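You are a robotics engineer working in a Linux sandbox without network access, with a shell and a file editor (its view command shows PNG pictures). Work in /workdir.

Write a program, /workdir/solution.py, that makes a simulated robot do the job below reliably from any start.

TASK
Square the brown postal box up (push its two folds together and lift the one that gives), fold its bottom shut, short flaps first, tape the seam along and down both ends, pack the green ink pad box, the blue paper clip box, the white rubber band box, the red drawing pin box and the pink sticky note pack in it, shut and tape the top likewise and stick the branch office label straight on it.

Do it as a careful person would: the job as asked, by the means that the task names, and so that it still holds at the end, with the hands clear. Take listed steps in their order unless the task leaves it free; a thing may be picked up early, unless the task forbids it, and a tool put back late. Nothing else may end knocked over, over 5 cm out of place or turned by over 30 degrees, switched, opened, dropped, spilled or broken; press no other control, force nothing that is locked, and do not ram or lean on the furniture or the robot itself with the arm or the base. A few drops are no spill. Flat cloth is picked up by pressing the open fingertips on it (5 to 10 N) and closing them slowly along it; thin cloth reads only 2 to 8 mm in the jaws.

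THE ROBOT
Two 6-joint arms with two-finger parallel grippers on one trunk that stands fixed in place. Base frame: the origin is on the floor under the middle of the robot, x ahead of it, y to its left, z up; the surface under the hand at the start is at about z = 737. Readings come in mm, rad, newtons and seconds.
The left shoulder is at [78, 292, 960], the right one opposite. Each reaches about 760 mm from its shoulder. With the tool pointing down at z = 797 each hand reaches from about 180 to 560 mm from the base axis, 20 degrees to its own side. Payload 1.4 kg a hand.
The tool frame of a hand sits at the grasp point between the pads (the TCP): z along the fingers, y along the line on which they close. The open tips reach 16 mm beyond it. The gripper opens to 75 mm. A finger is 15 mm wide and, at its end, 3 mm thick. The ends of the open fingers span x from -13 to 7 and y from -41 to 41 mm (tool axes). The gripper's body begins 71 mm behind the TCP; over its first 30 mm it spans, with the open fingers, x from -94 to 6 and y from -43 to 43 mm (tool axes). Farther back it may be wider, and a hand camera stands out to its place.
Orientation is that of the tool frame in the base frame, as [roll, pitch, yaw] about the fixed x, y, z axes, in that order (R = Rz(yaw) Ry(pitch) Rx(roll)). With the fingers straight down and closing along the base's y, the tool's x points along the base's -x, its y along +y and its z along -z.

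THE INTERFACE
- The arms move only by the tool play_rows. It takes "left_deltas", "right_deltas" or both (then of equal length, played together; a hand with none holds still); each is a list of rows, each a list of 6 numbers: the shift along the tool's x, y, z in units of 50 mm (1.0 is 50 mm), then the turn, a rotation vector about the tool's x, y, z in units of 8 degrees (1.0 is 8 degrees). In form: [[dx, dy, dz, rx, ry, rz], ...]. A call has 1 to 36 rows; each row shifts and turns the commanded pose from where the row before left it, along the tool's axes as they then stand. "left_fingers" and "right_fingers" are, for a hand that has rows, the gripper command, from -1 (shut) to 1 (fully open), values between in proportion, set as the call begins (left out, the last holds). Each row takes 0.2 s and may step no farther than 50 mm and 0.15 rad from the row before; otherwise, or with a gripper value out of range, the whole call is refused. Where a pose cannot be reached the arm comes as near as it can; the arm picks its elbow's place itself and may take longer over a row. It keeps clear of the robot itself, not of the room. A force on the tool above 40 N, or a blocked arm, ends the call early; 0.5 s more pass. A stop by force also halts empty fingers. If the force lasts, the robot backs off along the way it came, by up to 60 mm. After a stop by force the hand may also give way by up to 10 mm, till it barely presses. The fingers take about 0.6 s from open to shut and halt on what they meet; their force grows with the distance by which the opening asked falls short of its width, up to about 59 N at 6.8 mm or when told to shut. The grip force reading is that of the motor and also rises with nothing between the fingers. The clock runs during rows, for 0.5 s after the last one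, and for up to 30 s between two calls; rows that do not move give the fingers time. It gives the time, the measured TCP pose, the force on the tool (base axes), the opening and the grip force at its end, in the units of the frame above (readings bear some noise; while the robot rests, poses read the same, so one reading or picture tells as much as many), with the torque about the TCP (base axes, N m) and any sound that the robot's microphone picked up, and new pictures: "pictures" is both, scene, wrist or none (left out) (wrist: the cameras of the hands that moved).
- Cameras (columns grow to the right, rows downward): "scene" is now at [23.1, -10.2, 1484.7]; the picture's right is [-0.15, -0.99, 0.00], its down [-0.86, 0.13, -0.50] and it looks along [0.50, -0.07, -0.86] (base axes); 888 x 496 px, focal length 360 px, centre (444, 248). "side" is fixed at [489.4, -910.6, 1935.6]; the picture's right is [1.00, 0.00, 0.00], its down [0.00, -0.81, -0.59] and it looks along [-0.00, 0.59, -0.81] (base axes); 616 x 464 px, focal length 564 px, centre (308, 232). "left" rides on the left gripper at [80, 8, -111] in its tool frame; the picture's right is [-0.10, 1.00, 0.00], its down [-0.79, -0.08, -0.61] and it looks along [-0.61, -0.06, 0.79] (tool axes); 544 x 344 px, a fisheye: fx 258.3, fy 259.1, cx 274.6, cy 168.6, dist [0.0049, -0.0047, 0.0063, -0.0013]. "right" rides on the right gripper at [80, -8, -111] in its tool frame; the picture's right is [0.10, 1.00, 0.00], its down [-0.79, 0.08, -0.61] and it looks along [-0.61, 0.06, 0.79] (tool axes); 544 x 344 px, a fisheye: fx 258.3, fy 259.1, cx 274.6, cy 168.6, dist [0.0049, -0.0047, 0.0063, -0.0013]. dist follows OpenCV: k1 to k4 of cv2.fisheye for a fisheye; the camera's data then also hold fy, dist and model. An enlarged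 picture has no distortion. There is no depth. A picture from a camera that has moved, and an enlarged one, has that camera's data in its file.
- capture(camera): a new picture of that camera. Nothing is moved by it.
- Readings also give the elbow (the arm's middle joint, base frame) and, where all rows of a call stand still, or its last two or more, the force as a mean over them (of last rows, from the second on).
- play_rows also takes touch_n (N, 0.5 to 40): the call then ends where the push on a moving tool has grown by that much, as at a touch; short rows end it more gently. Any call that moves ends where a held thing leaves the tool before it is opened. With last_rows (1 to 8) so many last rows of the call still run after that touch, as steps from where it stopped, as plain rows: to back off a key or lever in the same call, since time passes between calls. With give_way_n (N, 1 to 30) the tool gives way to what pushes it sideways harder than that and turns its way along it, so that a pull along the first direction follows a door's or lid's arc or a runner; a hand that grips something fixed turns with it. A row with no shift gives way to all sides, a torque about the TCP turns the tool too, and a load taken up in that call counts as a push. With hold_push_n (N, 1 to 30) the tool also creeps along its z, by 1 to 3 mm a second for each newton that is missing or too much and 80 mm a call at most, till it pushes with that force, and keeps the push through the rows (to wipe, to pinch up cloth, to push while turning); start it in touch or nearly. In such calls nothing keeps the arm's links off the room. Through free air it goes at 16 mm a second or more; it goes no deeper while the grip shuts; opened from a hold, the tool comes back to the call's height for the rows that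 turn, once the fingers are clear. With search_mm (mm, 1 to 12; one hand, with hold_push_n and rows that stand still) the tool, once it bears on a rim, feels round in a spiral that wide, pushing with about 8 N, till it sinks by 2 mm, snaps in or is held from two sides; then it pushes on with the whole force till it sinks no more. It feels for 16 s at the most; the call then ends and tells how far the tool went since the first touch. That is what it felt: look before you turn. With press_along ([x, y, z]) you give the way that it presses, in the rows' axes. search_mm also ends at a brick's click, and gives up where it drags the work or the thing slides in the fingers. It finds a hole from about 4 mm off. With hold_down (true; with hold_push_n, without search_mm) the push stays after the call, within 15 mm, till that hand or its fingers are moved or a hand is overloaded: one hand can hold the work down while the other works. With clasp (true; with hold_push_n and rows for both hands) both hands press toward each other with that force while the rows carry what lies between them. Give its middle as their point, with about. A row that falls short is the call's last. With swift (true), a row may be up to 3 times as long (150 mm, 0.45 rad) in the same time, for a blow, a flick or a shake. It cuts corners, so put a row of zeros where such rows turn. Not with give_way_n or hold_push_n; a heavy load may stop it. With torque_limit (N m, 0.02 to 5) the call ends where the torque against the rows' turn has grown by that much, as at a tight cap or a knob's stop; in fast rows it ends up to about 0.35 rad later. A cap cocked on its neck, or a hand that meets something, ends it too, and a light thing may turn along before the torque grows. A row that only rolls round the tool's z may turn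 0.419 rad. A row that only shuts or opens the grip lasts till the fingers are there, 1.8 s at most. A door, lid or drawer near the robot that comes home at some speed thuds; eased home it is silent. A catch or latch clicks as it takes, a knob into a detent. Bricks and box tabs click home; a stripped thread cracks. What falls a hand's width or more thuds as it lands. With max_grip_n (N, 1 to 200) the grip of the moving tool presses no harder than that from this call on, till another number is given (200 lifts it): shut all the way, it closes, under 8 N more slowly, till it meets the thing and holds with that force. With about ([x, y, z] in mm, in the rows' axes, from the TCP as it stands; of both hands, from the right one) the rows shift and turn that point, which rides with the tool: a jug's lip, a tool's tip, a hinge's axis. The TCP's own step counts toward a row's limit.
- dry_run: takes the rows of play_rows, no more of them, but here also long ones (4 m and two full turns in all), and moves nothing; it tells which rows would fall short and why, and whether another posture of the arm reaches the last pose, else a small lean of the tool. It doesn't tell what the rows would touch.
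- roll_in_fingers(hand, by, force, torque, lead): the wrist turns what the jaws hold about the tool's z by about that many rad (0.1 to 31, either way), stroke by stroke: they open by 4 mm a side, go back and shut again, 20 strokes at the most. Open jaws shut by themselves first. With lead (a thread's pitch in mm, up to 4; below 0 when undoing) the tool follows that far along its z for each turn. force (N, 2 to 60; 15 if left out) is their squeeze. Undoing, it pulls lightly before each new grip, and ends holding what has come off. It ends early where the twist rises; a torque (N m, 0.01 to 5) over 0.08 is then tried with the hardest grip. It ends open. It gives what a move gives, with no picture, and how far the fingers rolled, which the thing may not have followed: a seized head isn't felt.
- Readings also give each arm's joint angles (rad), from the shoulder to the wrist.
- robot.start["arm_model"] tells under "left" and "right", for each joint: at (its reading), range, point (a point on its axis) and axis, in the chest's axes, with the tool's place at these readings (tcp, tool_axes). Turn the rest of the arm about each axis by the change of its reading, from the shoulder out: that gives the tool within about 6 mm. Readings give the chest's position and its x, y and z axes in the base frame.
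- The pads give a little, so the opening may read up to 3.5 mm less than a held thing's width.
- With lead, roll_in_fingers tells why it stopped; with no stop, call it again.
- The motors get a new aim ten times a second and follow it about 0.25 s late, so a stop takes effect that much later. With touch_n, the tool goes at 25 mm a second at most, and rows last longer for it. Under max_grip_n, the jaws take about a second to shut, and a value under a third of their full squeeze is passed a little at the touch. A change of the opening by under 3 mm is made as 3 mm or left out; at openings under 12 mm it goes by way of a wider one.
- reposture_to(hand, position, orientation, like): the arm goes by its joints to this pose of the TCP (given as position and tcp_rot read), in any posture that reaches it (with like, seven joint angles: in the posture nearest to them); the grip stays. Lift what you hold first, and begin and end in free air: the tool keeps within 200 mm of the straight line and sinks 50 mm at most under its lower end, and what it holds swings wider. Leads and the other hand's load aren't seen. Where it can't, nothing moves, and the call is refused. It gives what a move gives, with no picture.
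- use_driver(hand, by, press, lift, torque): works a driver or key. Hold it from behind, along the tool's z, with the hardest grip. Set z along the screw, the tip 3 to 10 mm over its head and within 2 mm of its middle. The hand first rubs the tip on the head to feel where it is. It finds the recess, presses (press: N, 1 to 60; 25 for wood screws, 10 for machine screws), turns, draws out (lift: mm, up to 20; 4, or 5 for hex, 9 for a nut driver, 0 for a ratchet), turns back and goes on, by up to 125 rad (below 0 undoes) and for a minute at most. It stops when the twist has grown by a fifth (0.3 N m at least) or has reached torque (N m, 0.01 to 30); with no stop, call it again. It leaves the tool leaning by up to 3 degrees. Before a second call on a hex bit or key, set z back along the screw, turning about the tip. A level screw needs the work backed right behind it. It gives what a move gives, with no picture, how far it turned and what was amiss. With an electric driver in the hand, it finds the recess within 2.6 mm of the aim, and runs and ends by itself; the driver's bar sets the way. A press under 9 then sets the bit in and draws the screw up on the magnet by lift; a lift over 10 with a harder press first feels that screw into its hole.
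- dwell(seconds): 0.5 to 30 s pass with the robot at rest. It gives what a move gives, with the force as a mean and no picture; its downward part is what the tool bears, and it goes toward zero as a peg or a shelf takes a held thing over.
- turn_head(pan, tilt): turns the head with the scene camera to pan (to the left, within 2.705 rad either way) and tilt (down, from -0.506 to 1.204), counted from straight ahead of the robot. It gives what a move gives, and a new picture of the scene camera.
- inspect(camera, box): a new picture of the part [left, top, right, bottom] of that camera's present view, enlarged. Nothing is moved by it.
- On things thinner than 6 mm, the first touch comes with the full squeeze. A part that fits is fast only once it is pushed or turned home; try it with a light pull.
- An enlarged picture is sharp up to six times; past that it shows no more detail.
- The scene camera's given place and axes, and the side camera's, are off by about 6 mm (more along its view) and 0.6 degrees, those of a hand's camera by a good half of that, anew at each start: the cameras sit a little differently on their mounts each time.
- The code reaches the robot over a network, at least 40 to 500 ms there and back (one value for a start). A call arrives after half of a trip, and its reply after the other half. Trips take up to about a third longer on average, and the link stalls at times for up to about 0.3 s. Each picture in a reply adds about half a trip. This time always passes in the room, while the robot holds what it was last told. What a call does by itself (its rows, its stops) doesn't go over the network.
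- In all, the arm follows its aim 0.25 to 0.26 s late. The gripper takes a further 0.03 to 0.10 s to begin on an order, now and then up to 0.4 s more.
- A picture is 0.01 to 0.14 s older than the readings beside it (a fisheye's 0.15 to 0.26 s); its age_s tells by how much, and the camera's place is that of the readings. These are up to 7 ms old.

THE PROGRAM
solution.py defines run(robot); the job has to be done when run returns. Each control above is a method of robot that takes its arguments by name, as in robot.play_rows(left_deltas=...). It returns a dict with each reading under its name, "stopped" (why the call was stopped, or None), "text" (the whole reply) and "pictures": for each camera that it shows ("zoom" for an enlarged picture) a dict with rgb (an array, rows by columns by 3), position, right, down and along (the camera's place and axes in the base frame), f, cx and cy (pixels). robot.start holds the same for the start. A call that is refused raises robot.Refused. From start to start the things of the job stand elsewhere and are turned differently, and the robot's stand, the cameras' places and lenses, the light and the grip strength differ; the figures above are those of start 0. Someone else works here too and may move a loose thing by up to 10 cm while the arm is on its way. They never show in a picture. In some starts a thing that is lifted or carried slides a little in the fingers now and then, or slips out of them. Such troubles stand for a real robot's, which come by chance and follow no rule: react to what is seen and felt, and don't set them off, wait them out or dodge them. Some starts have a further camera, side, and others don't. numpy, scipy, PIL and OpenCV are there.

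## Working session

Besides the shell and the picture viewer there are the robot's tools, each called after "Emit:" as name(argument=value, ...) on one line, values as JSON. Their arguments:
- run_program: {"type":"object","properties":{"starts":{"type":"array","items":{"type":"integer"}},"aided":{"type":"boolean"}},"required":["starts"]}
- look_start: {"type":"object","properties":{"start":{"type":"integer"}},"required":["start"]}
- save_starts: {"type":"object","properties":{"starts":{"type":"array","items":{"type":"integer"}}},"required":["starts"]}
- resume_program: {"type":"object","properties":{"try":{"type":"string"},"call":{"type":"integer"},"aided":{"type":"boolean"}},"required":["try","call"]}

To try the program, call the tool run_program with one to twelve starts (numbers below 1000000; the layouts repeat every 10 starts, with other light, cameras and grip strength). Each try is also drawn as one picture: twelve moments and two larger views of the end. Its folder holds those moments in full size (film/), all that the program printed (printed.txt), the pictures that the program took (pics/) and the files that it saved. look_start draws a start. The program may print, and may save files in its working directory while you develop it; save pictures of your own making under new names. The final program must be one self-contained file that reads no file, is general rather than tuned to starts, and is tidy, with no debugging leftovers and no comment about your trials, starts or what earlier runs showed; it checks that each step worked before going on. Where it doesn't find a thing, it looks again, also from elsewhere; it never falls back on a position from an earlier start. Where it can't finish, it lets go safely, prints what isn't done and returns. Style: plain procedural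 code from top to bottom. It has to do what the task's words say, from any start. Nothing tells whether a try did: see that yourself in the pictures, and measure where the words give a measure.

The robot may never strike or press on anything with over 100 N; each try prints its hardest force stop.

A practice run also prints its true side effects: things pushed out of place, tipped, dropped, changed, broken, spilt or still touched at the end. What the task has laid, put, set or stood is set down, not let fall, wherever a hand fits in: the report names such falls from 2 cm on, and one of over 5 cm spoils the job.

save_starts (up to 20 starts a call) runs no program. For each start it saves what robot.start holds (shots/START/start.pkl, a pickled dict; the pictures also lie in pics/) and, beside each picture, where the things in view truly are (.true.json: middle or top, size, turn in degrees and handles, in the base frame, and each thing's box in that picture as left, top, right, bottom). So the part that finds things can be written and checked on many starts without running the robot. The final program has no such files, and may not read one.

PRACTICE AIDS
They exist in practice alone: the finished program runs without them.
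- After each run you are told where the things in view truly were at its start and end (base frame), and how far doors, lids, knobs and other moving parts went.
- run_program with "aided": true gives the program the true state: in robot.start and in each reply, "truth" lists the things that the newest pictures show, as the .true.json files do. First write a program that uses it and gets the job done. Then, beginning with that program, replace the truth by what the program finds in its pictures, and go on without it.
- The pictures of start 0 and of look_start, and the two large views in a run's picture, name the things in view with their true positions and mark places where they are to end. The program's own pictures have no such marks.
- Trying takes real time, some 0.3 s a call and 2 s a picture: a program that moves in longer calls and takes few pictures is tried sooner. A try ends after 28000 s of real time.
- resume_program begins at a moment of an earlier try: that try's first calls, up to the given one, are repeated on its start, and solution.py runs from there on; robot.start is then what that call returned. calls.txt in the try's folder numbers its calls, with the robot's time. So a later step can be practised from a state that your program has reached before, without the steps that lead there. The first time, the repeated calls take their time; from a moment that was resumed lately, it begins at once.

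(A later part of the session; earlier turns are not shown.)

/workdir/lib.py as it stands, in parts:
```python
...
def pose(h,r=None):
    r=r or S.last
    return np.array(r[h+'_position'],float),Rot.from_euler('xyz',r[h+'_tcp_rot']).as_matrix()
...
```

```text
truly, parts that move: brown postal box back bottom flap turns from 90 (shut) to 0 (open) degrees: 0 at the start, -14.1 to 90.3 on the way, 90 at the end; brown postal box front bottom flap turns from 90 (shut) to 0 (open) degrees: 0 at the start, -0.8 to 90.4 on the way, 90 at the end; brown postal box back wall turns from 90 (shut) to 0 (open) degrees: 178 at the start, 45 to 178 on the way, 89.9 at the end; brown postal box left bottom flap turns from 90 (shut) to 0 (open) degrees: 0 at the start, 0 to 115.5 on the way, 89.7 at the end; brown postal box left wall turns from 90 (shut) to 0 (open) degrees: 2 at the start, 2 to 135 on the way, 90.1 at the end; brown postal box back top flap turns from 90 (shut) to 0 (open) degrees: 0 at the start, -1.2 to 90.3 on the way, 90.2 at the end; brown postal box left top flap turns from 90 (shut) to 0 (open) degrees: 0 at the start, 0 to 114.3 on the way, 89.9 at the end; brown postal box right bottom flap turns from 90 (shut) to 0 (open) degrees: -0 at the start, -0 to 109.6 on the way, 89.7 at the end

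start 123: the program ran to its end; ended at 1780 s after 603 calls; force stops 2, the hardest at 61 N; side effects: post board was pushed out of place; picture: runs/110_start123/film.png
truly, at the start (base frame, mm): green ink pad box middle [517.0, 435.0, 768.0], turned -92.0 degrees; brown postal box inside top [455.0, 153.0, 828.0], turned -102.0 degrees; blue paper clip box middle [407.0, 438.0, 770.0], turned -92.0 degrees; white rubber band box middle [582.0, 343.0, 772.0], turned -92.0 degrees; red drawing pin box middle [400.0, 348.0, 771.0], turned -92.0 degrees; pink sticky note pack middle [488.0, 345.0, 773.0], turned -92.0 degrees; branch office label middle [406.0, -366.0, 824.0], turned -100.0 degrees; brown postal box back bottom flap middle [381.0, 16.0, 760.0], turned to 0.0 degrees (shut 90.0, open 0.0); brown postal box back wall middle [463.0, -2.0, 760.0], turned to 178.0 degrees (shut 90.0, open 0.0); brown postal box front bottom flap middle [412.0, 163.0, 751.0], turned to 0.0 degrees (shut 90.0, open 0.0); brown postal box left bottom flap middle [423.0, 196.0, 758.0], turned to 0.0 degrees (shut 90.0, open 0.0); brown postal box back top flap middle [545.0, -19.0, 760.0], turned to 0.0 degrees (shut 90.0, open 0.0); goods board middle [494.0, 390.0, 753.0], turned -92.0 degrees; red tape gun middle [464.0, -211.0, 778.0], turned -3.0 degrees; brown postal box left wall middle [501.0, 179.0, 758.0], turned to 2.0 degrees (shut 90.0, open 0.0); brown postal box front top flap middle [576.0, 128.0, 751.0], turned to 0.0 degrees (shut 90.0, open 0.0)
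truly, at the end (base frame, mm): brown postal box middle [588.0, 266.0, 797.0], turned -93.0 degrees; green ink pad box middle [531.0, 215.0, 797.0], turned 176.0 degrees; brown postal box inside top [511.0, 270.0, 757.0], turned -93.0 degrees; white rubber band box middle [538.0, 202.0, 771.0], turned 174.0 degrees; red drawing pin box middle [542.0, 277.0, 769.0], turned 177.0 degrees; pink sticky note pack middle [471.0, 203.0, 773.0], turned 177.0 degrees; branch office label middle [285.0, -335.0, 750.0], turned -62.0 degrees; brown postal box back top flap middle [472.0, 270.0, 842.0], turned to 90.2 degrees (shut 90.0, open 0.0); brown postal box back wall middle [434.0, 272.0, 797.0], turned to 90.6 degrees (shut 90.0, open 0.0); brown postal box left top flap middle [515.0, 343.0, 839.0], turned to 89.9 degrees (shut 90.0, open 0.0); brown postal box right top flap middle [507.0, 195.0, 839.0], turned to 89.9 degrees (shut 90.0, open 0.0); brown postal box front top flap middle [550.0, 268.0, 842.0], turned to 90.2 degrees (shut 90.0, open 0.0); brown postal box back bottom flap middle [472.0, 270.0, 751.0], turned to 90.0 degrees (shut 90.0, open 0.0); label feeder middle [433.0, -371.0, 787.0], turned -100.0 degrees; brown postal box left wall middle [516.0, 381.0, 797.0], turned to 89.4 degrees (shut 90.0, open 0.0); brown postal box right wall middle [505.0, 157.0, 797.0], turned to 89.4 degrees (shut 90.0, open 0.0)
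truly, parts that move: brown postal box back bottom flap turns from 90 (shut) to 0 (open) degrees: 0 at the start, -13.8 to 90.3 on the way, 90 at the end; brown postal box back wall turns from 90 (shut) to 0 (open) degrees: 178 at the start, 45 to 178 on the way, 90.6 at the end; brown postal box front bottom flap turns from 90 (shut) to 0 (open) degrees: 0 at the start, -0.8 to 90.3 on the way, 90 at the end; brown postal box left bottom flap turns from 90 (shut) to 0 (open) degrees: 0 at the start, 0 to 115.6 on the way, 89.7 at the end; brown postal box back top flap turns from 90 (shut) to 0 (open) degrees: 0 at the start, -2.7 to 90.3 on the way, 90.2 at the end; brown postal box left wall turns from 90 (shut) to 0 (open) degrees: 2 at the start, 2 to 135 on the way, 89.4 at the end; brown postal box front top flap turns from 90 (shut) to 0 (open) degrees: 0 at the start, -7 to 90.3 on the way, 90.2 at the end; brown postal box right wall turns from 90 (shut) to 0 (open) degrees: 2 at the start, 2 to 135 on the way, 89.4 at the end

start 124: the program did not end by itself; ended at 51 s after 14 calls; force stops 0; side effects: none; picture: runs/110_start124/film.png
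truly, at the start (base frame, mm): green ink pad box middle [467.0, 529.0, 750.0], turned -76.0 degrees; brown postal box inside top [504.0, 236.0, 809.0], turned -80.0 degrees; blue paper clip box middle [360.0, 503.0, 752.0], turned -76.0 degrees; white rubber band box middle [555.0, 457.0, 754.0], turned -76.0 degrees; red drawing pin box middle [378.0, 414.0, 753.0], turned -76.0 degrees; pink sticky note pack middle [463.0, 435.0, 755.0], turned -76.0 degrees; branch office label middle [691.0, -253.0, 806.0], turned -83.0 degrees; brown postal box back bottom flap middle [485.0, 80.0, 742.0], turned to 0.0 degrees (shut 90.0, open 0.0); brown postal box right bottom flap middle [495.0, 46.0, 735.0], turned to -0.0 degrees (shut 90.0, open 0.0); brown postal box front bottom flap middle [460.0, 228.0, 733.0], turned to 0.0 degrees (shut 90.0, open 0.0); brown postal box back wall middle [568.0, 94.0, 742.0], turned to 178.0 degrees (shut 90.0, open 0.0); brown postal box right wall middle [574.0, 59.0, 735.0], turned to 2.0 degrees (shut 90.0, open 0.0); brown postal box left bottom flap middle [459.0, 264.0, 739.0], turned to 0.0 degrees (shut 90.0, open 0.0); goods board middle [457.0, 480.0, 735.0], turned -76.0 degrees; red tape gun middle [603.0, -110.0, 760.0], turned 15.0 degrees; brown postal box left wall middle [537.0, 277.0, 739.0], turned to 2.0 degrees (shut 90.0, open 0.0)
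truly, at the end (base frame, mm): green ink pad box middle [467.0, 529.0, 750.0], turned -76.0 degrees; brown postal box inside top [504.0, 236.0, 809.0], turned -80.0 degrees; blue paper clip box middle [360.0, 503.0, 752.0], turned -76.0 degrees; white rubber band box middle [555.0, 457.0, 754.0], turned -76.0 degrees; red drawing pin box middle [378.0, 414.0, 753.0], turned -76.0 degrees; pink sticky note pack middle [463.0, 435.0, 755.0], turned -76.0 degrees; branch office label middle [691.0, -253.0, 806.0], turned -83.0 degrees; brown postal box left bottom flap middle [459.0, 264.0, 739.0], turned to 0.0 degrees (shut 90.0, open 0.0); brown postal box front bottom flap middle [460.0, 228.0, 733.0], turned to 0.0 degrees (shut 90.0, open 0.0); brown postal box left wall middle [537.0, 277.0, 739.0], turned to 2.0 degrees (shut 90.0, open 0.0); goods board middle [457.0, 480.0, 735.0], turned -76.0 degrees; brown postal box left top flap middle [616.0, 290.0, 739.0], turned to 0.0 degrees (shut 90.0, open 0.0); brown postal box back bottom flap middle [485.0, 80.0, 742.0], turned to 0.0 degrees (shut 90.0, open 0.0); brown postal box front top flap middle [626.0, 256.0, 733.0], turned to 0.0 degrees (shut 90.0, open 0.0); brown postal box back wall middle [568.0, 94.0, 742.0], turned to 178.0 degrees (shut 90.0, open 0.0); brown postal box right bottom flap middle [495.0, 46.0, 735.0], turned to -0.0 degrees (shut 90.0, open 0.0)
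truly, parts that move: brown postal box back bottom flap turns from 90 (shut) to 0 (open) degrees: 0 at the start, 0 to 0 on the way, 0 at the end; brown postal box right bottom flap turns from 90 (shut) to 0 (open) degrees: -0 at the start, -0 to -0 on the way, -0 at the end; brown postal box front bottom flap turns from 90 (shut) to 0 (open) degrees: 0 at the start, 0 to 0 on the way, 0 at the end; brown postal box back wall turns from 90 (shut) to 0 (open) degrees: 178 at the start, 178 to 178 on the way, 178 at the end; brown postal box right wall turns from 90 (shut) to 0 (open) degrees: 2 at the start, 2 to 2 on the way, 2 at the end; brown postal box left bottom flap turns from 90 (shut) to 0 (open) degrees: 0 at the start, 0 to 0 on the way, 0 at the end; brown postal box left wall turns from 90 (shut) to 0 (open) degrees: 2 at the start, 2 to 2 on the way, 2 at the end; brown postal box back top flap turns from 90 (shut) to 0 (open) degrees: 0 at the start, 0 to 0 on the way, 0 at the end

start 125: the program ran to its end; ended at 1173 s after 376 calls; force stops 0; side effects: none; picture: runs/110_start125/film.png
truly, at the start (base frame, mm): brown postal box middle [392.0, 127.0, 734.0], turned -83.0 degrees; green ink pad box middle [379.0, 445.0, 751.0], turned -88.0 degrees; brown postal box inside top [353.0, 123.0, 810.0], turned -83.0 degrees; blue paper clip box middle [269.0, 441.0, 753.0], turned -88.0 degrees; white rubber band box middle [450.0, 357.0, 755.0], turned -88.0 degrees; red drawing pin box middle [268.0, 351.0, 754.0], turned -88.0 degrees; pink sticky note pack middle [356.0, 354.0, 756.0], turned -88.0 degrees; branch office label middle [471.0, -401.0, 807.0], turned -57.0 degrees; brown postal box back bottom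 flap middle [326.0, -31.0, 743.0], turned to 0.0 degrees (shut 90.0, open 0.0); brown postal box right bottom flap middle [334.0, -66.0, 736.0], turned to -0.0 degrees (shut 90.0, open 0.0); brown postal box front bottom flap middle [309.0, 118.0, 734.0], turned to 0.0 degrees (shut 90.0, open 0.0); brown postal box back wall middle [409.0, -22.0, 743.0], turned to 178.0 degrees (shut 90.0, open 0.0); brown postal box left bottom flap middle [309.0, 153.0, 740.0], turned to 0.0 degrees (shut 90.0, open 0.0); brown postal box right wall middle [413.0, -57.0, 736.0], turned to 2.0 degrees (shut 90.0, open 0.0); brown postal box left wall middle [388.0, 162.0, 740.0], turned to 2.0 degrees (shut 90.0, open 0.0); goods board middle [358.0, 399.0, 736.0], turned -88.0 degrees
truly, at the end (base frame, mm): brown postal box middle [441.0, -24.0, 853.0], turned -23.0 degrees; green ink pad box middle [379.0, 445.0, 751.0], turned -88.0 degrees; brown postal box inside top [471.0, 46.0, 893.0], turned -23.0 degrees; blue paper clip box middle [269.0, 441.0, 753.0], turned -88.0 degrees; white rubber band box middle [450.0, 357.0, 755.0], turned -88.0 degrees; red drawing pin box middle [268.0, 351.0, 754.0], turned -88.0 degrees; pink sticky note pack middle [356.0, 354.0, 756.0], turned -88.0 degrees; branch office label middle [471.0, -401.0, 807.0], turned -57.0 degrees; brown postal box back bottom flap middle [487.0, 82.0, 899.0], turned to 90.3 degrees (shut 90.0, open 0.0); brown postal box left bottom flap middle [404.0, 75.0, 895.0], turned to 90.0 degrees (shut 90.0, open 0.0); red tape gun middle [319.0, -284.0, 761.0], turned 57.0 degrees; brown postal box back wall middle [502.0, 117.0, 853.0], turned to 90.2 degrees (shut 90.0, open 0.0); brown postal box left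 wall middle [369.0, 91.0, 853.0], turned to 89.8 degrees (shut 90.0, open 0.0); brown postal box front bottom flap middle [456.0, 11.0, 899.0], turned to 90.3 degrees (shut 90.0, open 0.0); brown postal box right bottom flap middle [539.0, 17.0, 895.0], turned to 90.0 degrees (shut 90.0, open 0.0); brown postal box back top flap middle [502.0, 116.0, 769.0], turned to 0.3 degrees (shut 90.0, open 0.0)
truly, parts that move: brown postal box back bottom flap turns from 90 (shut) to 0 (open) degrees: 0 at the start, -14.3 to 90.3 on the way, 90.3 at the end; brown postal box right bottom flap turns from 90 (shut) to 0 (open) degrees: -0 at the start, -0 to 109.1 on the way, 90 at the end; brown postal box front bottom flap turns from 90 (shut) to 0 (open) degrees: 0 at the start, -1.2 to 90.3 on the way, 90.3 at the end; brown postal box back wall turns from 90 (shut) to 0 (open) degrees: 178 at the start, 45 to 178 on the way, 90.2 at the end; brown postal box left bottom flap turns from 90 (shut) to 0 (open) degrees: 0 at the start, 0 to 115.2 on the way, 90 at the end; brown postal box right wall turns from 90 (shut) to 0 (open) degrees: 2 at the start, 2 to 135 on the way, 89.8 at the end; brown postal box left wall turns from 90 (shut) to 0 (open) degrees: 2 at the start, 2 to 135 on the way, 89.8 at the end; brown postal box left top flap turns from 90 (shut) to 0 (open) degrees: 0 at the start, 0 to 0 on the way, -0 at the end

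start 126: the program ran to its end; ended at 1118 s after 444 calls; force stops 0; side effects: none; picture: runs/110_start126/film.png
truly, at the start (base frame, mm): green ink pad box middle [482.0, 236.0, 750.0], turned 87.0 degrees; brown postal box inside top [413.0, 27.0, 809.0], turned -87.0 degrees; blue paper clip box middle [592.0, 231.0, 752.0], turned 87.0 degrees; white rubber band box middle [418.0, 329.0, 754.0], turned 87.0 degrees; red drawing pin box middle [600.0, 320.0, 753.0], turned 87.0 degrees; pink sticky note pack middle [512.0, 324.0, 755.0], turned 87.0 degrees; branch office label middle [492.0, -503.0, 806.0], turned -90.0 degrees; brown postal box back bottom flap middle [377.0, -125.0, 741.0], turned to 0.0 degrees (shut 90.0, open 0.0); brown postal box front bottom flap middle [369.0, 25.0, 732.0], turned to 0.0 degrees (shut 90.0, open 0.0); brown postal box left bottom flap middle [371.0, 60.0, 739.0], turned to 0.0 degrees (shut 90.0, open 0.0); brown postal box right bottom flap middle [383.0, -160.0, 735.0], turned to -0.0 degrees (shut 90.0, open 0.0); brown postal box back wall middle [461.0, -120.0, 741.0], turned to 178.0 degrees (shut 90.0, open 0.0); brown postal box left wall middle [451.0, 64.0, 739.0], turned to 2.0 degrees (shut 90.0, open 0.0); brown postal box right wall middle [463.0, -156.0, 735.0], turned to 2.0 degrees (shut 90.0, open 0.0); goods board middle [506.0, 280.0, 735.0], turned 87.0 degrees; brown postal box back top flap middle [545.0, -116.0, 741.0], turned to 0.0 degrees (shut 90.0, open 0.0)
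truly, at the end (base frame, mm): brown postal box middle [531.0, -49.0, 778.0], turned -94.0 degrees; green ink pad box middle [418.0, -40.0, 749.0], turned -6.0 degrees; brown postal box inside top [455.0, -43.0, 738.0], turned -94.0 degrees; blue paper clip box middle [470.0, -109.0, 779.0], turned -6.0 degrees; red drawing pin box middle [480.0, -114.0, 752.0], turned -6.0 degrees; branch office label middle [492.0, -503.0, 806.0], turned -90.0 degrees; brown postal box right top flap middle [446.0, -153.0, 858.0], turned to 1.4 degrees (shut 90.0, open 0.0); brown postal box left top flap middle [463.0, 68.0, 858.0], turned to 1.4 degrees (shut 90.0, open 0.0); brown postal box right wall middle [446.0, -154.0, 778.0], turned to 90.2 degrees (shut 90.0, open 0.0); brown postal box left wall middle [463.0, 69.0, 778.0], turned to 90.2 degrees (shut 90.0, open 0.0); brown postal box front top flap middle [528.0, -49.0, 862.0], turned to 5.3 degrees (shut 90.0, open 0.0); brown postal box left bottom flap middle [460.0, 31.0, 736.0], turned to 89.7 degrees (shut 90.0, open 0.0); brown postal box right bottom flap middle [449.0, -116.0, 736.0], turned to 89.7 degrees (shut 90.0, open 0.0); brown postal box front bottom flap middle [493.0, -46.0, 732.0], turned to 90.0 degrees (shut 90.0, open 0.0); brown postal box back top flap middle [377.0, -36.0, 862.0], turned to -1.1 degrees (shut 90.0, open 0.0); goods board middle [506.0, 280.0, 735.0], turned 87.0 degrees
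truly, parts that move: brown postal box back bottom flap turns from 90 (shut) to 0 (open) degrees: 0 at the start, -13.7 to 90.3 on the way, 90 at the end; brown postal box front bottom flap turns from 90 (shut) to 0 (open) degrees: 0 at the start, -1.5 to 90.3 on the way, 90 at the end; brown postal box left bottom flap turns from 90 (shut) to 0 (open) degrees: 0 at the start, 0 to 109.5 on the way, 89.7 at the end; brown postal box right bottom flap turns from 90 (shut) to 0 (open) degrees: -0 at the start, -0 to 125.1 on the way, 89.7 at the end; brown postal box back wall turns from 90 (shut) to 0 (open) degrees: 178 at the start, 45 to 178 on the way, 89.8 at the end; brown postal box left wall turns from 90 (shut) to 0 (open) degrees: 2 at the start, 2 to 135 on the way, 90.2 at the end; brown postal box right wall turns from 90 (shut) to 0 (open) degrees: 2 at the start, 2 to 135 on the way, 90.2 at the end; brown postal box back top flap turns from 90 (shut) to 0 (open) degrees: 0 at the start, -4.1 to 7.6 on the way, -1.1 at the end

start 127: the program ran to its end; ended at 1455 s after 501 calls; force stops 0; side effects: none; picture: runs/110_start127/film.png
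truly, at the start (base frame, mm): green ink pad box middle [502.0, 313.0, 754.0], turned -99.0 degrees; brown postal box inside top [422.0, 24.0, 813.0], turned -105.0 degrees; blue paper clip box middle [393.0, 330.0, 756.0], turned -99.0 degrees; white rubber band box middle [555.0, 213.0, 758.0], turned -99.0 degrees; red drawing pin box middle [375.0, 241.0, 757.0], turned -99.0 degrees; pink sticky note pack middle [462.0, 228.0, 759.0], turned -99.0 degrees; branch office label middle [344.0, -509.0, 810.0], turned -75.0 degrees; brown postal box left bottom flap middle [392.0, 69.0, 743.0], turned to 0.0 degrees (shut 90.0, open 0.0); brown postal box back bottom flap middle [339.0, -108.0, 746.0], turned to 0.0 degrees (shut 90.0, open 0.0); goods board middle [473.0, 271.0, 739.0], turned -99.0 degrees; brown postal box front bottom flap middle [379.0, 36.0, 737.0], turned to 0.0 degrees (shut 90.0, open 0.0); brown postal box right bottom flap middle [334.0, -143.0, 739.0], turned to -0.0 degrees (shut 90.0, open 0.0); brown postal box left wall middle [469.0, 48.0, 743.0], turned to 2.0 degrees (shut 90.0, open 0.0); brown postal box back wall middle [420.0, -131.0, 746.0], turned to 178.0 degrees (shut 90.0, open 0.0); brown postal box right wall middle [411.0, -165.0, 739.0], turned to 2.0 degrees (shut 90.0, open 0.0); brown postal box left top flap middle [546.0, 26.0, 743.0], turned to 0.0 degrees (shut 90.0, open 0.0)
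truly, at the end (base frame, mm): brown postal box middle [528.0, 19.0, 782.0], turned -56.0 degrees; green ink pad box middle [512.0, -54.0, 783.0], turned -148.0 degrees; brown postal box inside top [464.0, -24.0, 743.0], turned -56.0 degrees; blue paper clip box middle [436.0, -41.0, 753.0], turned -146.0 degrees; white rubber band box middle [525.0, -55.0, 757.0], turned -147.0 degrees; red drawing pin box middle [484.0, 3.0, 754.0], turned -146.0 degrees; pink sticky note pack middle [470.0, -94.0, 758.0], turned -145.0 degrees; branch office label middle [489.0, -13.0, 830.0], turned 34.0 degrees; brown postal box back top flap middle [432.0, -46.0, 828.0], turned to 90.2 degrees (shut 90.0, open 0.0); brown postal box right top flap middle [505.0, -85.0, 824.0], turned to 89.9 degrees (shut 90.0, open 0.0); brown postal box left top flap middle [423.0, 37.0, 824.0], turned to 89.9 degrees (shut 90.0, open 0.0); brown postal box front top flap middle [496.0, -2.0, 828.0], turned to 90.2 degrees (shut 90.0, open 0.0); brown postal box back wall middle [400.0, -67.0, 782.0], turned to 90.1 degrees (shut 90.0, open 0.0); brown postal box left wall middle [401.0, 69.0, 782.0], turned to 89.9 degrees (shut 90.0, open 0.0); brown postal box right wall middle [526.0, -117.0, 782.0], turned to 89.9 degrees (shut 90.0, open 0.0); brown postal box back bottom flap middle [432.0, -46.0, 737.0], turned to 90.0 degrees (shut 90.0, open 0.0)
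truly, parts that move: brown postal box left bottom flap turns from 90 (shut) to 0 (open) degrees: 0 at the start, 0 to 109.9 on the way, 89.7 at the end; brown postal box back bottom flap turns from 90 (shut) to 0 (open) degrees: 0 at the start, -12.7 to 90.3 on the way, 90 at the end; brown postal box front bottom flap turns from 90 (shut) to 0 (open) degrees: 0 at the start, -1.4 to 90.3 on the way, 90 at the end; brown postal box right bottom flap turns from 90 (shut) to 0 (open) degrees: -0 at the start, -0 to 115.3 on the way, 89.7 at the end; brown postal box left wall turns from 90 (shut) to 0 (open) degrees: 2 at the start, 2 to 135 on the way, 89.9 at the end; brown postal box back wall turns from 90 (shut) to 0 (open) degrees: 178 at the start, 45 to 178 on the way, 90.1 at the end; brown postal box right wall turns from 90 (shut) to 0 (open) degrees: 2 at the start, 2 to 135 on the way, 89.9 at the end; brown postal box left top flap turns from 90 (shut) to 0 (open) degrees: 0 at the start, 0 to 110 on the way, 89.9 at the end

start 128: the program ran to its end; ended at 1655 s after 554 calls; force stops 0; side effects: none; picture: runs/110_start128/film.png
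truly, at the start (base frame, mm): green ink pad box middle [530.0, 268.0, 766.0], turned -100.0 degrees; brown postal box inside top [448.0, -5.0, 826.0], turned -111.0 degrees; blue paper clip box middle [422.0, 288.0, 768.0], turned -100.0 degrees; white rubber band box middle [580.0, 167.0, 770.0], turned -100.0 degrees; red drawing pin box middle [401.0, 200.0, 769.0], turned -100.0 degrees; pink sticky note pack middle [488.0, 184.0, 771.0], turned -100.0 degrees; branch office label middle [320.0, -496.0, 822.0], turned -99.0 degrees; brown postal box back bottom flap middle [353.0, -130.0, 758.0], turned to 0.0 degrees (shut 90.0, open 0.0); brown postal box right bottom flap middle [345.0, -164.0, 751.0], turned to -0.0 degrees (shut 90.0, open 0.0); brown postal box back wall middle [432.0, -159.0, 758.0], turned to 178.0 degrees (shut 90.0, open 0.0); goods board middle [500.0, 228.0, 751.0], turned -100.0 degrees; brown postal box right wall middle [419.0, -192.0, 751.0], turned to 2.0 degrees (shut 90.0, open 0.0); brown postal box left bottom flap middle [423.0, 42.0, 755.0], turned to 0.0 degrees (shut 90.0, open 0.0); brown postal box front bottom flap middle [407.0, 11.0, 749.0], turned to 0.0 degrees (shut 90.0, open 0.0); brown postal box back top flap middle [510.0, -189.0, 758.0], turned to 0.0 degrees (shut 90.0, open 0.0); brown postal box right top flap middle [494.0, -221.0, 751.0], turned to -0.0 degrees (shut 90.0, open 0.0)
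truly, at the end (base frame, mm): brown postal box middle [510.0, -21.0, 795.0], turned -43.0 degrees; green ink pad box middle [517.0, -99.0, 795.0], turned -135.0 degrees; brown postal box inside top [458.0, -77.0, 755.0], turned -43.0 degrees; white rubber band box middle [525.0, -95.0, 769.0], turned -138.0 degrees; red drawing pin box middle [466.0, -41.0, 767.0], turned -132.0 degrees; pink sticky note pack middle [487.0, -154.0, 770.0], turned -133.0 degrees; branch office label middle [469.0, -51.0, 842.0], turned 53.0 degrees; brown postal box left top flap middle [403.0, -26.0, 836.0], turned to 89.9 degrees (shut 90.0, open 0.0); brown postal box back top flap middle [431.0, -105.0, 840.0], turned to 90.2 degrees (shut 90.0, open 0.0); brown postal box front top flap middle [484.0, -49.0, 840.0], turned to 90.2 degrees (shut 90.0, open 0.0); brown postal box right top flap middle [511.0, -127.0, 836.0], turned to 89.9 degrees (shut 90.0, open 0.0); brown postal box left wall middle [375.0, 0.0, 795.0], turned to 90.2 degrees (shut 90.0, open 0.0); brown postal box back wall middle [404.0, -133.0, 795.0], turned to 89.8 degrees (shut 90.0, open 0.0); brown postal box left bottom flap middle [403.0, -26.0, 753.0], turned to 89.7 degrees (shut 90.0, open 0.0); brown postal box right wall middle [539.0, -153.0, 795.0], turned to 90.2 degrees (shut 90.0, open 0.0); brown postal box back bottom flap middle [431.0, -105.0, 749.0], turned to 90.0 degrees (shut 90.0, open 0.0)
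truly, parts that move: brown postal box back bottom flap turns from 90 (shut) to 0 (open) degrees: 0 at the start, -12.2 to 90.3 on the way, 90 at the end; brown postal box right bottom flap turns from 90 (shut) to 0 (open) degrees: -0 at the start, -0 to 120.8 on the way, 89.7 at the end; brown postal box back wall turns from 90 (shut) to 0 (open) degrees: 178 at the start, 45 to 178 on the way, 89.8 at the end; brown postal box right wall turns from 90 (shut) to 0 (open) degrees: 2 at the start, 2 to 135 on the way, 90.2 at the end; brown postal box left bottom flap turns from 90 (shut) to 0 (open) degrees: 0 at the start, 0 to 109.6 on the way, 89.7 at the end; brown postal box front bottom flap turns from 90 (shut) to 0 (open) degrees: 0 at the start, -1 to 90.4 on the way, 90 at the end; brown postal box back top flap turns from 90 (shut) to 0 (open) degrees: 0 at the start, -2.9 to 90.3 on the way, 90.2 at the end; brown postal box right top flap turns from 90 (shut) to 0 (open) degrees: -0 at the start, -0.9 to 110.5 on the way, 89.9 at the end

start 129: the program ran to its end; ended at 1415 s after 508 calls; force stops 0; side effects: none; picture: runs/110_start129/film.png
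truly, at the start (base frame, mm): green ink pad box middle [562.0, 263.0, 752.0], turned -100.0 degrees; brown postal box inside top [446.0, -40.0, 811.0], turned -94.0 degrees; blue paper clip box middle [453.0, 282.0, 754.0], turned -100.0 degrees; white rubber band box middle [614.0, 163.0, 756.0], turned -100.0 degrees; red drawing pin box middle [434.0, 194.0, 755.0], turned -100.0 degrees; pink sticky note pack middle [521.0, 179.0, 757.0], turned -100.0 degrees; branch office label middle [451.0, -566.0, 808.0], turned -80.0 degrees; brown postal box back bottom flap middle [393.0, -187.0, 744.0], turned to 0.0 degrees (shut 90.0, open 0.0); brown postal box front bottom flap middle [402.0, -37.0, 735.0], turned to 0.0 degrees (shut 90.0, open 0.0); brown postal box left bottom flap middle [408.0, -3.0, 741.0], turned to 0.0 degrees (shut 90.0, open 0.0); brown postal box back wall middle [476.0, -192.0, 744.0], turned to 178.0 degrees (shut 90.0, open 0.0); brown postal box right wall middle [474.0, -228.0, 737.0], turned to 2.0 degrees (shut 90.0, open 0.0); brown postal box left wall middle [488.0, -8.0, 741.0], turned to 2.0 degrees (shut 90.0, open 0.0); brown postal box back top flap middle [560.0, -198.0, 744.0], turned to 0.0 degrees (shut 90.0, open 0.0); brown postal box right top flap middle [554.0, -232.0, 737.0], turned to -0.0 degrees (shut 90.0, open 0.0); brown postal box front top flap middle [570.0, -48.0, 735.0], turned to 0.0 degrees (shut 90.0, open 0.0)
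truly, at the end (base frame, mm): brown postal box middle [510.0, 1.0, 780.0], turned -42.0 degrees; green ink pad box middle [526.0, -79.0, 781.0], turned -134.0 degrees; brown postal box inside top [459.0, -55.0, 741.0], turned -42.0 degrees; blue paper clip box middle [441.0, -83.0, 751.0], turned -132.0 degrees; white rubber band box middle [525.0, -75.0, 755.0], turned -138.0 degrees; red drawing pin box middle [477.0, -27.0, 752.0], turned -131.0 degrees; pink sticky note pack middle [490.0, -131.0, 756.0], turned -131.0 degrees; branch office label middle [484.0, -35.0, 828.0], turned 48.0 degrees; brown postal box left top flap middle [407.0, -7.0, 822.0], turned to 89.9 degrees (shut 90.0, open 0.0); brown postal box back top flap middle [437.0, -88.0, 826.0], turned to 90.2 degrees (shut 90.0, open 0.0); brown postal box front top flap middle [485.0, -27.0, 826.0], turned to 90.2 degrees (shut 90.0, open 0.0); brown postal box right top flap middle [514.0, -108.0, 822.0], turned to 89.9 degrees (shut 90.0, open 0.0); brown postal box left wall middle [378.0, 18.0, 780.0], turned to 87.8 degrees (shut 90.0, open 0.0); brown postal box back wall middle [411.0, -116.0, 780.0], turned to 92.2 degrees (shut 90.0, open 0.0); brown postal box left bottom flap middle [407.0, -7.0, 738.0], turned to 89.7 degrees (shut 90.0, open 0.0); brown postal box right wall middle [543.0, -133.0, 780.0], turned to 87.8 degrees (shut 90.0, open 0.0)
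truly, parts that move: brown postal box back bottom flap turns from 90 (shut) to 0 (open) degrees: 0 at the start, -13.1 to 90.3 on the way, 90 at the end; brown postal box front bottom flap turns from 90 (shut) to 0 (open) degrees: 0 at the start, -0.8 to 90.3 on the way, 90 at the end; brown postal box left bottom flap turns from 90 (shut) to 0 (open) degrees: 0 at the start, 0 to 109.6 on the way, 89.7 at the end; brown postal box back wall turns from 90 (shut) to 0 (open) degrees: 178 at the start, 45 to 178 on the way, 92.2 at the end; brown postal box right wall turns from 90 (shut) to 0 (open) degrees: 2 at the start, 2 to 135 on the way, 87.8 at the end; brown postal box left wall turns from 90 (shut) to 0 (open) degrees: 2 at the start, 2 to 135 on the way, 87.8 at the end; brown postal box back top flap turns from 90 (shut) to 0 (open) degrees: 0 at the start, -2.6 to 90.3 on the way, 90.2 at the end; brown postal box right top flap turns from 90 (shut) to 0 (open) degrees: -0 at the start, -4.6 to 110.1 on the way, 89.9 at the end
```

```bash
cd /workdir && cat > s.sh <<'EOF'
#!/bin/bash
# s.sh n [context]: troubles of the last n runs
for d in $(ls -d /workdir/runs/*/ | sort -V | tail -${1:-1}); do echo "#### $(basename $d) $(grep -o '== [0-9a-z]* .*call [0-9]*' $d/out.txt | awk '{printf "%s:%s ", $2, $NF}' | sed 's/\b\(0\|4\|6\|1[2-5]\|17\|19\):[0-9]* //g') lifts $(grep -c 'offset span' $d/out.txt)"
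grep -B${2:-0} 'Trouble\|TEXT\|   in \|GAVE\|Error\|label seat' $d/out.txt | grep -v '^--\|STOPPED\|raise \|~~' | sed 's/ [bflr]b=[89][09]//g;s/array//g;s/  */ /g;s/ w=90//;s/Trouble with/!!/;s/; the commanded pose.*//;s/(the readings.*//' | cut -c1-170; done
EOF
./s.sh 10
```

```text
#### 110_start120 1:14 2:42 3:52 5:80 7:112 8:133  lifts 1
!! taping the bottom: stopped in row 30 (right hand): the held thing left the tool
161 in tape_seam lay_strip travel play
!! taping the bottom: the tape gun has been moved.
167 in tape_seam take_gun reach_for
!! taping the bottom: the tape gun has been moved.
173 in tape_seam take_gun reach_for
!! taping the bottom: the tape gun lies out of this grip's reach.
178 in tape_seam take_gun reach_for
!! taping the bottom: the tape gun lies out of this grip's reach.
183 in tape_seam take_gun reach_for
!! taping the bottom: the tape gun lies out of this grip's reach.
188 in tape_seam take_gun reach_for
GAVE UP
#### 110_start121 1:14 2:68 3:78 5:107 7:139 8:150 9:260 10:313 11:344 16:444 18:483 20:515 21:557 22:596 23:612 24:636 end:647  lifts 2
!! taping the bottom: the tape does not hold the seam from end to end.
204 in tape_seam
 label seat [-6.1 5.5 -6.4 -2.6] q 0.12 white 0.99
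#### 110_start122 1:14 2:43 3:53 5:81 7:112 8:134 9:189 10:220 11:220 16:324 18:362 20:394 21:415 22:453 23:469 24:500 end:511  lifts 1
!! packing thing 4 of 5: the red drawing pin box has been moved.
282 in pack_next put_in reach_for
 label seat [-6.8 3.9 -2.9 2.3] q 0.20 white 0.98
#### 110_start123 1:14 2:41 3:51 5:79 7:111 8:132 9:185 10:217 11:227 16:339 18:377 20:409 21:439 22:477 23:493  lifts 1
!! packing thing 5 of 5: stopped in row 5 (left hand): the held thing left the tool
315 in pack_next put_in move play
!! laying the label on: stopped in row 2 (right hand): the force on the tool passed its limit at 47 N 
507 in lay_label take_label fingers play
!! laying the label on: stopped in row 1 (right hand): the force on the tool passed its limit at 61 N 
521 in lay_label take_label fingers play
!! laying the label on: the branch office label was not found.
530 in lay_label take_label look_for
!! laying the label on: the branch office label was not found.
539 in lay_label take_label look_for
!! laying the label on: the branch office label was not found.
585 in lay_label take_label reach_for look_for
!! laying the label on: the branch office label was not found.
600 in lay_label take_label reach_for look_for
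GAVE UP
#### 110_start124  lifts 0
#### 110_start125 1:14 2:41 3:51 5:79 7:111 8:142  lifts 1
 leg [ -4. 0. -16.] r leg [-0. -8. -0.] leg [ -32. -117. -25.] r!! taping the bottom: the tape gun's roller has left its way.
176 in tape_seam lay_strip roll_along
!! taping the bottom: the tape does not hold the seam from end to end.
236 in tape_seam
 leg [ -7. -0. -10.] leg [-16. -64. 58.] !! taping the bottom: the tape gun's roller has left its way.
264 in tape_seam lay_strip roll_along
 leg [ -8. 1. -10.] leg [-17. -61. 59.] r!! taping the bottom: the tape gun's roller has left its way.
299 in tape_seam lay_strip roll_along
 leg [ -8. 0. -11.] leg [-17. -63. 58.] !! taping the bottom: the tape gun's roller has left its way.
333 in tape_seam lay_strip roll_along
 leg [ -6. 2. -11.] leg [-17. -62. 57.] !! taping the bottom: the tape gun's roller has left its way.
367 in tape_seam lay_strip roll_along
GAVE UP
#### 110_start126 1:14 2:42 3:52 5:80 7:117 8:128 9:183 10:204 11:214 16:306 18:355  lifts 1
!! creasing the right top flap: the box did not come along.
317 in crease_top crease_short_flap bring_box carry
!! folding the near top flap: the short flaps did not go flat.
361 in fold_near_flap flatten_short_flaps
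!! folding the near top flap: the short flaps did not go flat.
381 in fold_near_flap flatten_short_flaps
!! folding the near top flap: the short flaps did not go flat.
391 in fold_near_flap flatten_short_flaps
!! folding the near top flap: the short flaps did not go flat.
401 in fold_near_flap flatten_short_flaps
!! folding the near top flap: the short flaps did not go flat.
411 in fold_near_flap flatten_short_flaps
!! folding the near top flap: the short flaps did not go flat.
441 in fold_near_flap flatten_short_flaps
GAVE UP
#### 110_start127 1:14 2:39 3:49 5:77 7:109 8:120 9:175 10:206 11:216 16:312 18:350 20:382 21:402 22:439 23:455 24:488 end:499  lifts 1
 label seat [ 1. 6.5 10. 8.8] q 0.33 white 1.00
#### 110_start128 1:14 2:41 3:51 5:79 7:111 8:122 9:186 10:218 11:228 16:325 18:373 20:446 21:466 22:502 23:517 24:541 end:552  lifts 1
!! folding the near top flap: the near flap did not go down.
386 in fold_near_flap shut_near_flap
409 TEXT ['left hand out of reach, approached as far as the arm can: row 3 (row 3: the arm would meet the other arm; short by 15.0 mm and 0.052 rad)']
!! folding the near top flap: an arm did not follow its aim.
410 in fold_near_flap shut_near_flap draw_back move play
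413 TEXT ['right hand out of reach, approached as far as the arm can: row 6 (row 6: the arm would meet the other arm; short by 6.0 mm and 0.0 rad)']
!! letting go: an arm did not follow its aim.
!! folding the near top flap: the near flap did not go down.
430 in fold_near_flap shut_near_flap
 label seat [-7.6 -5.9 9.9 1.1] q 0.13 white 1.00
#### 110_start129 1:14 2:43 3:53 5:81 7:113 8:124 9:179 10:210 11:220 16:318 18:356 20:389 21:419 22:457 23:473 24:495 end:506  lifts 1
 label seat [-3.1 8. 8.6 1. ] q 0.34 white 0.99
```

```bash
cd /workdir && ls && wc -l src/*.py && ls -d runs/* 2>/dev/null | tail -15; cat s.sh x.sh
```

```text
__pycache__
build.py
dev.py
ed
ends.py
exp.py
final.py
final_solution.py
full.py
job.py
l.sh
last.sh
lib.py
lint.py
lu.py
mock.py
mocks.sh
mont.py
off.py
old
outs.sh
pics
runs
s.sh
shots
solution.py
src
start0
sub.py
t.py
t1.py
t2.py
v
vf.py
which.py
wrapper.py
x.sh
    93 src/00_basics.py
   112 src/10_arm.py
   146 src/20_motion.py
   165 src/30_plan.py
    90 src/40_camera.py
   112 src/45_survey.py
   114 src/50_fit.py
   294 src/55_things.py
   141 src/60_square.py
   253 src/62_carry.py
   213 src/64_fold.py
   263 src/70_tape.py
    98 src/75_pack.py
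   138 src/80_label.py
   120 src/90_main.py
  2352 total
runs/109_start115
runs/109_start116
runs/109_start117
runs/109_start118
runs/109_start119
runs/110_start120
runs/110_start121
runs/110_start122
runs/110_start123
runs/110_start124
runs/110_start125
runs/110_start126
runs/110_start127
runs/110_start128
runs/110_start129
#!/bin/bash
# s.sh n [context]: troubles of the last n runs
for d in $(ls -d /workdir/runs/*/ | sort -V | tail -${1:-1}); do echo "#### $(basename $d) $(grep -o '== [0-9a-z]* .*call [0-9]*' $d/out.txt | awk '{printf "%s:%s ", $2, $NF}' | sed 's/\b\(0\|4\|6\|1[2-5]\|17\|19\):[0-9]* //g') lifts $(grep -c 'offset span' $d/out.txt)"
grep -B${2:-0} 'Trouble\|TEXT\|   in \|GAVE\|Error\|label seat' $d/out.txt | grep -v '^--\|STOPPED\|raise \|~~' | sed 's/ [bflr]b=[89][09]//g;s/array//g;s/  */ /g;s/ w=90//;s/Trouble with/!!/;s/; the commanded pose.*//;s/(the readings.*//' | cut -c1-170; done
#!/bin/bash
# x.sh run from to : log of these steps
awk "/^== $2 /,/== $3 /" /workdir/runs/$1*/out.txt | sed 's/ [bflr]b=[89][09]//g;s/array//g;s/  */ /g;s/ w=90//;s/Trouble with/!!/;s/; the commanded pose.*//;s/\[ /[/g' | grep -v '^ find\|^ stays\|^ gun gap\|STOPPED' | cut -c1-${4:-190}
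```

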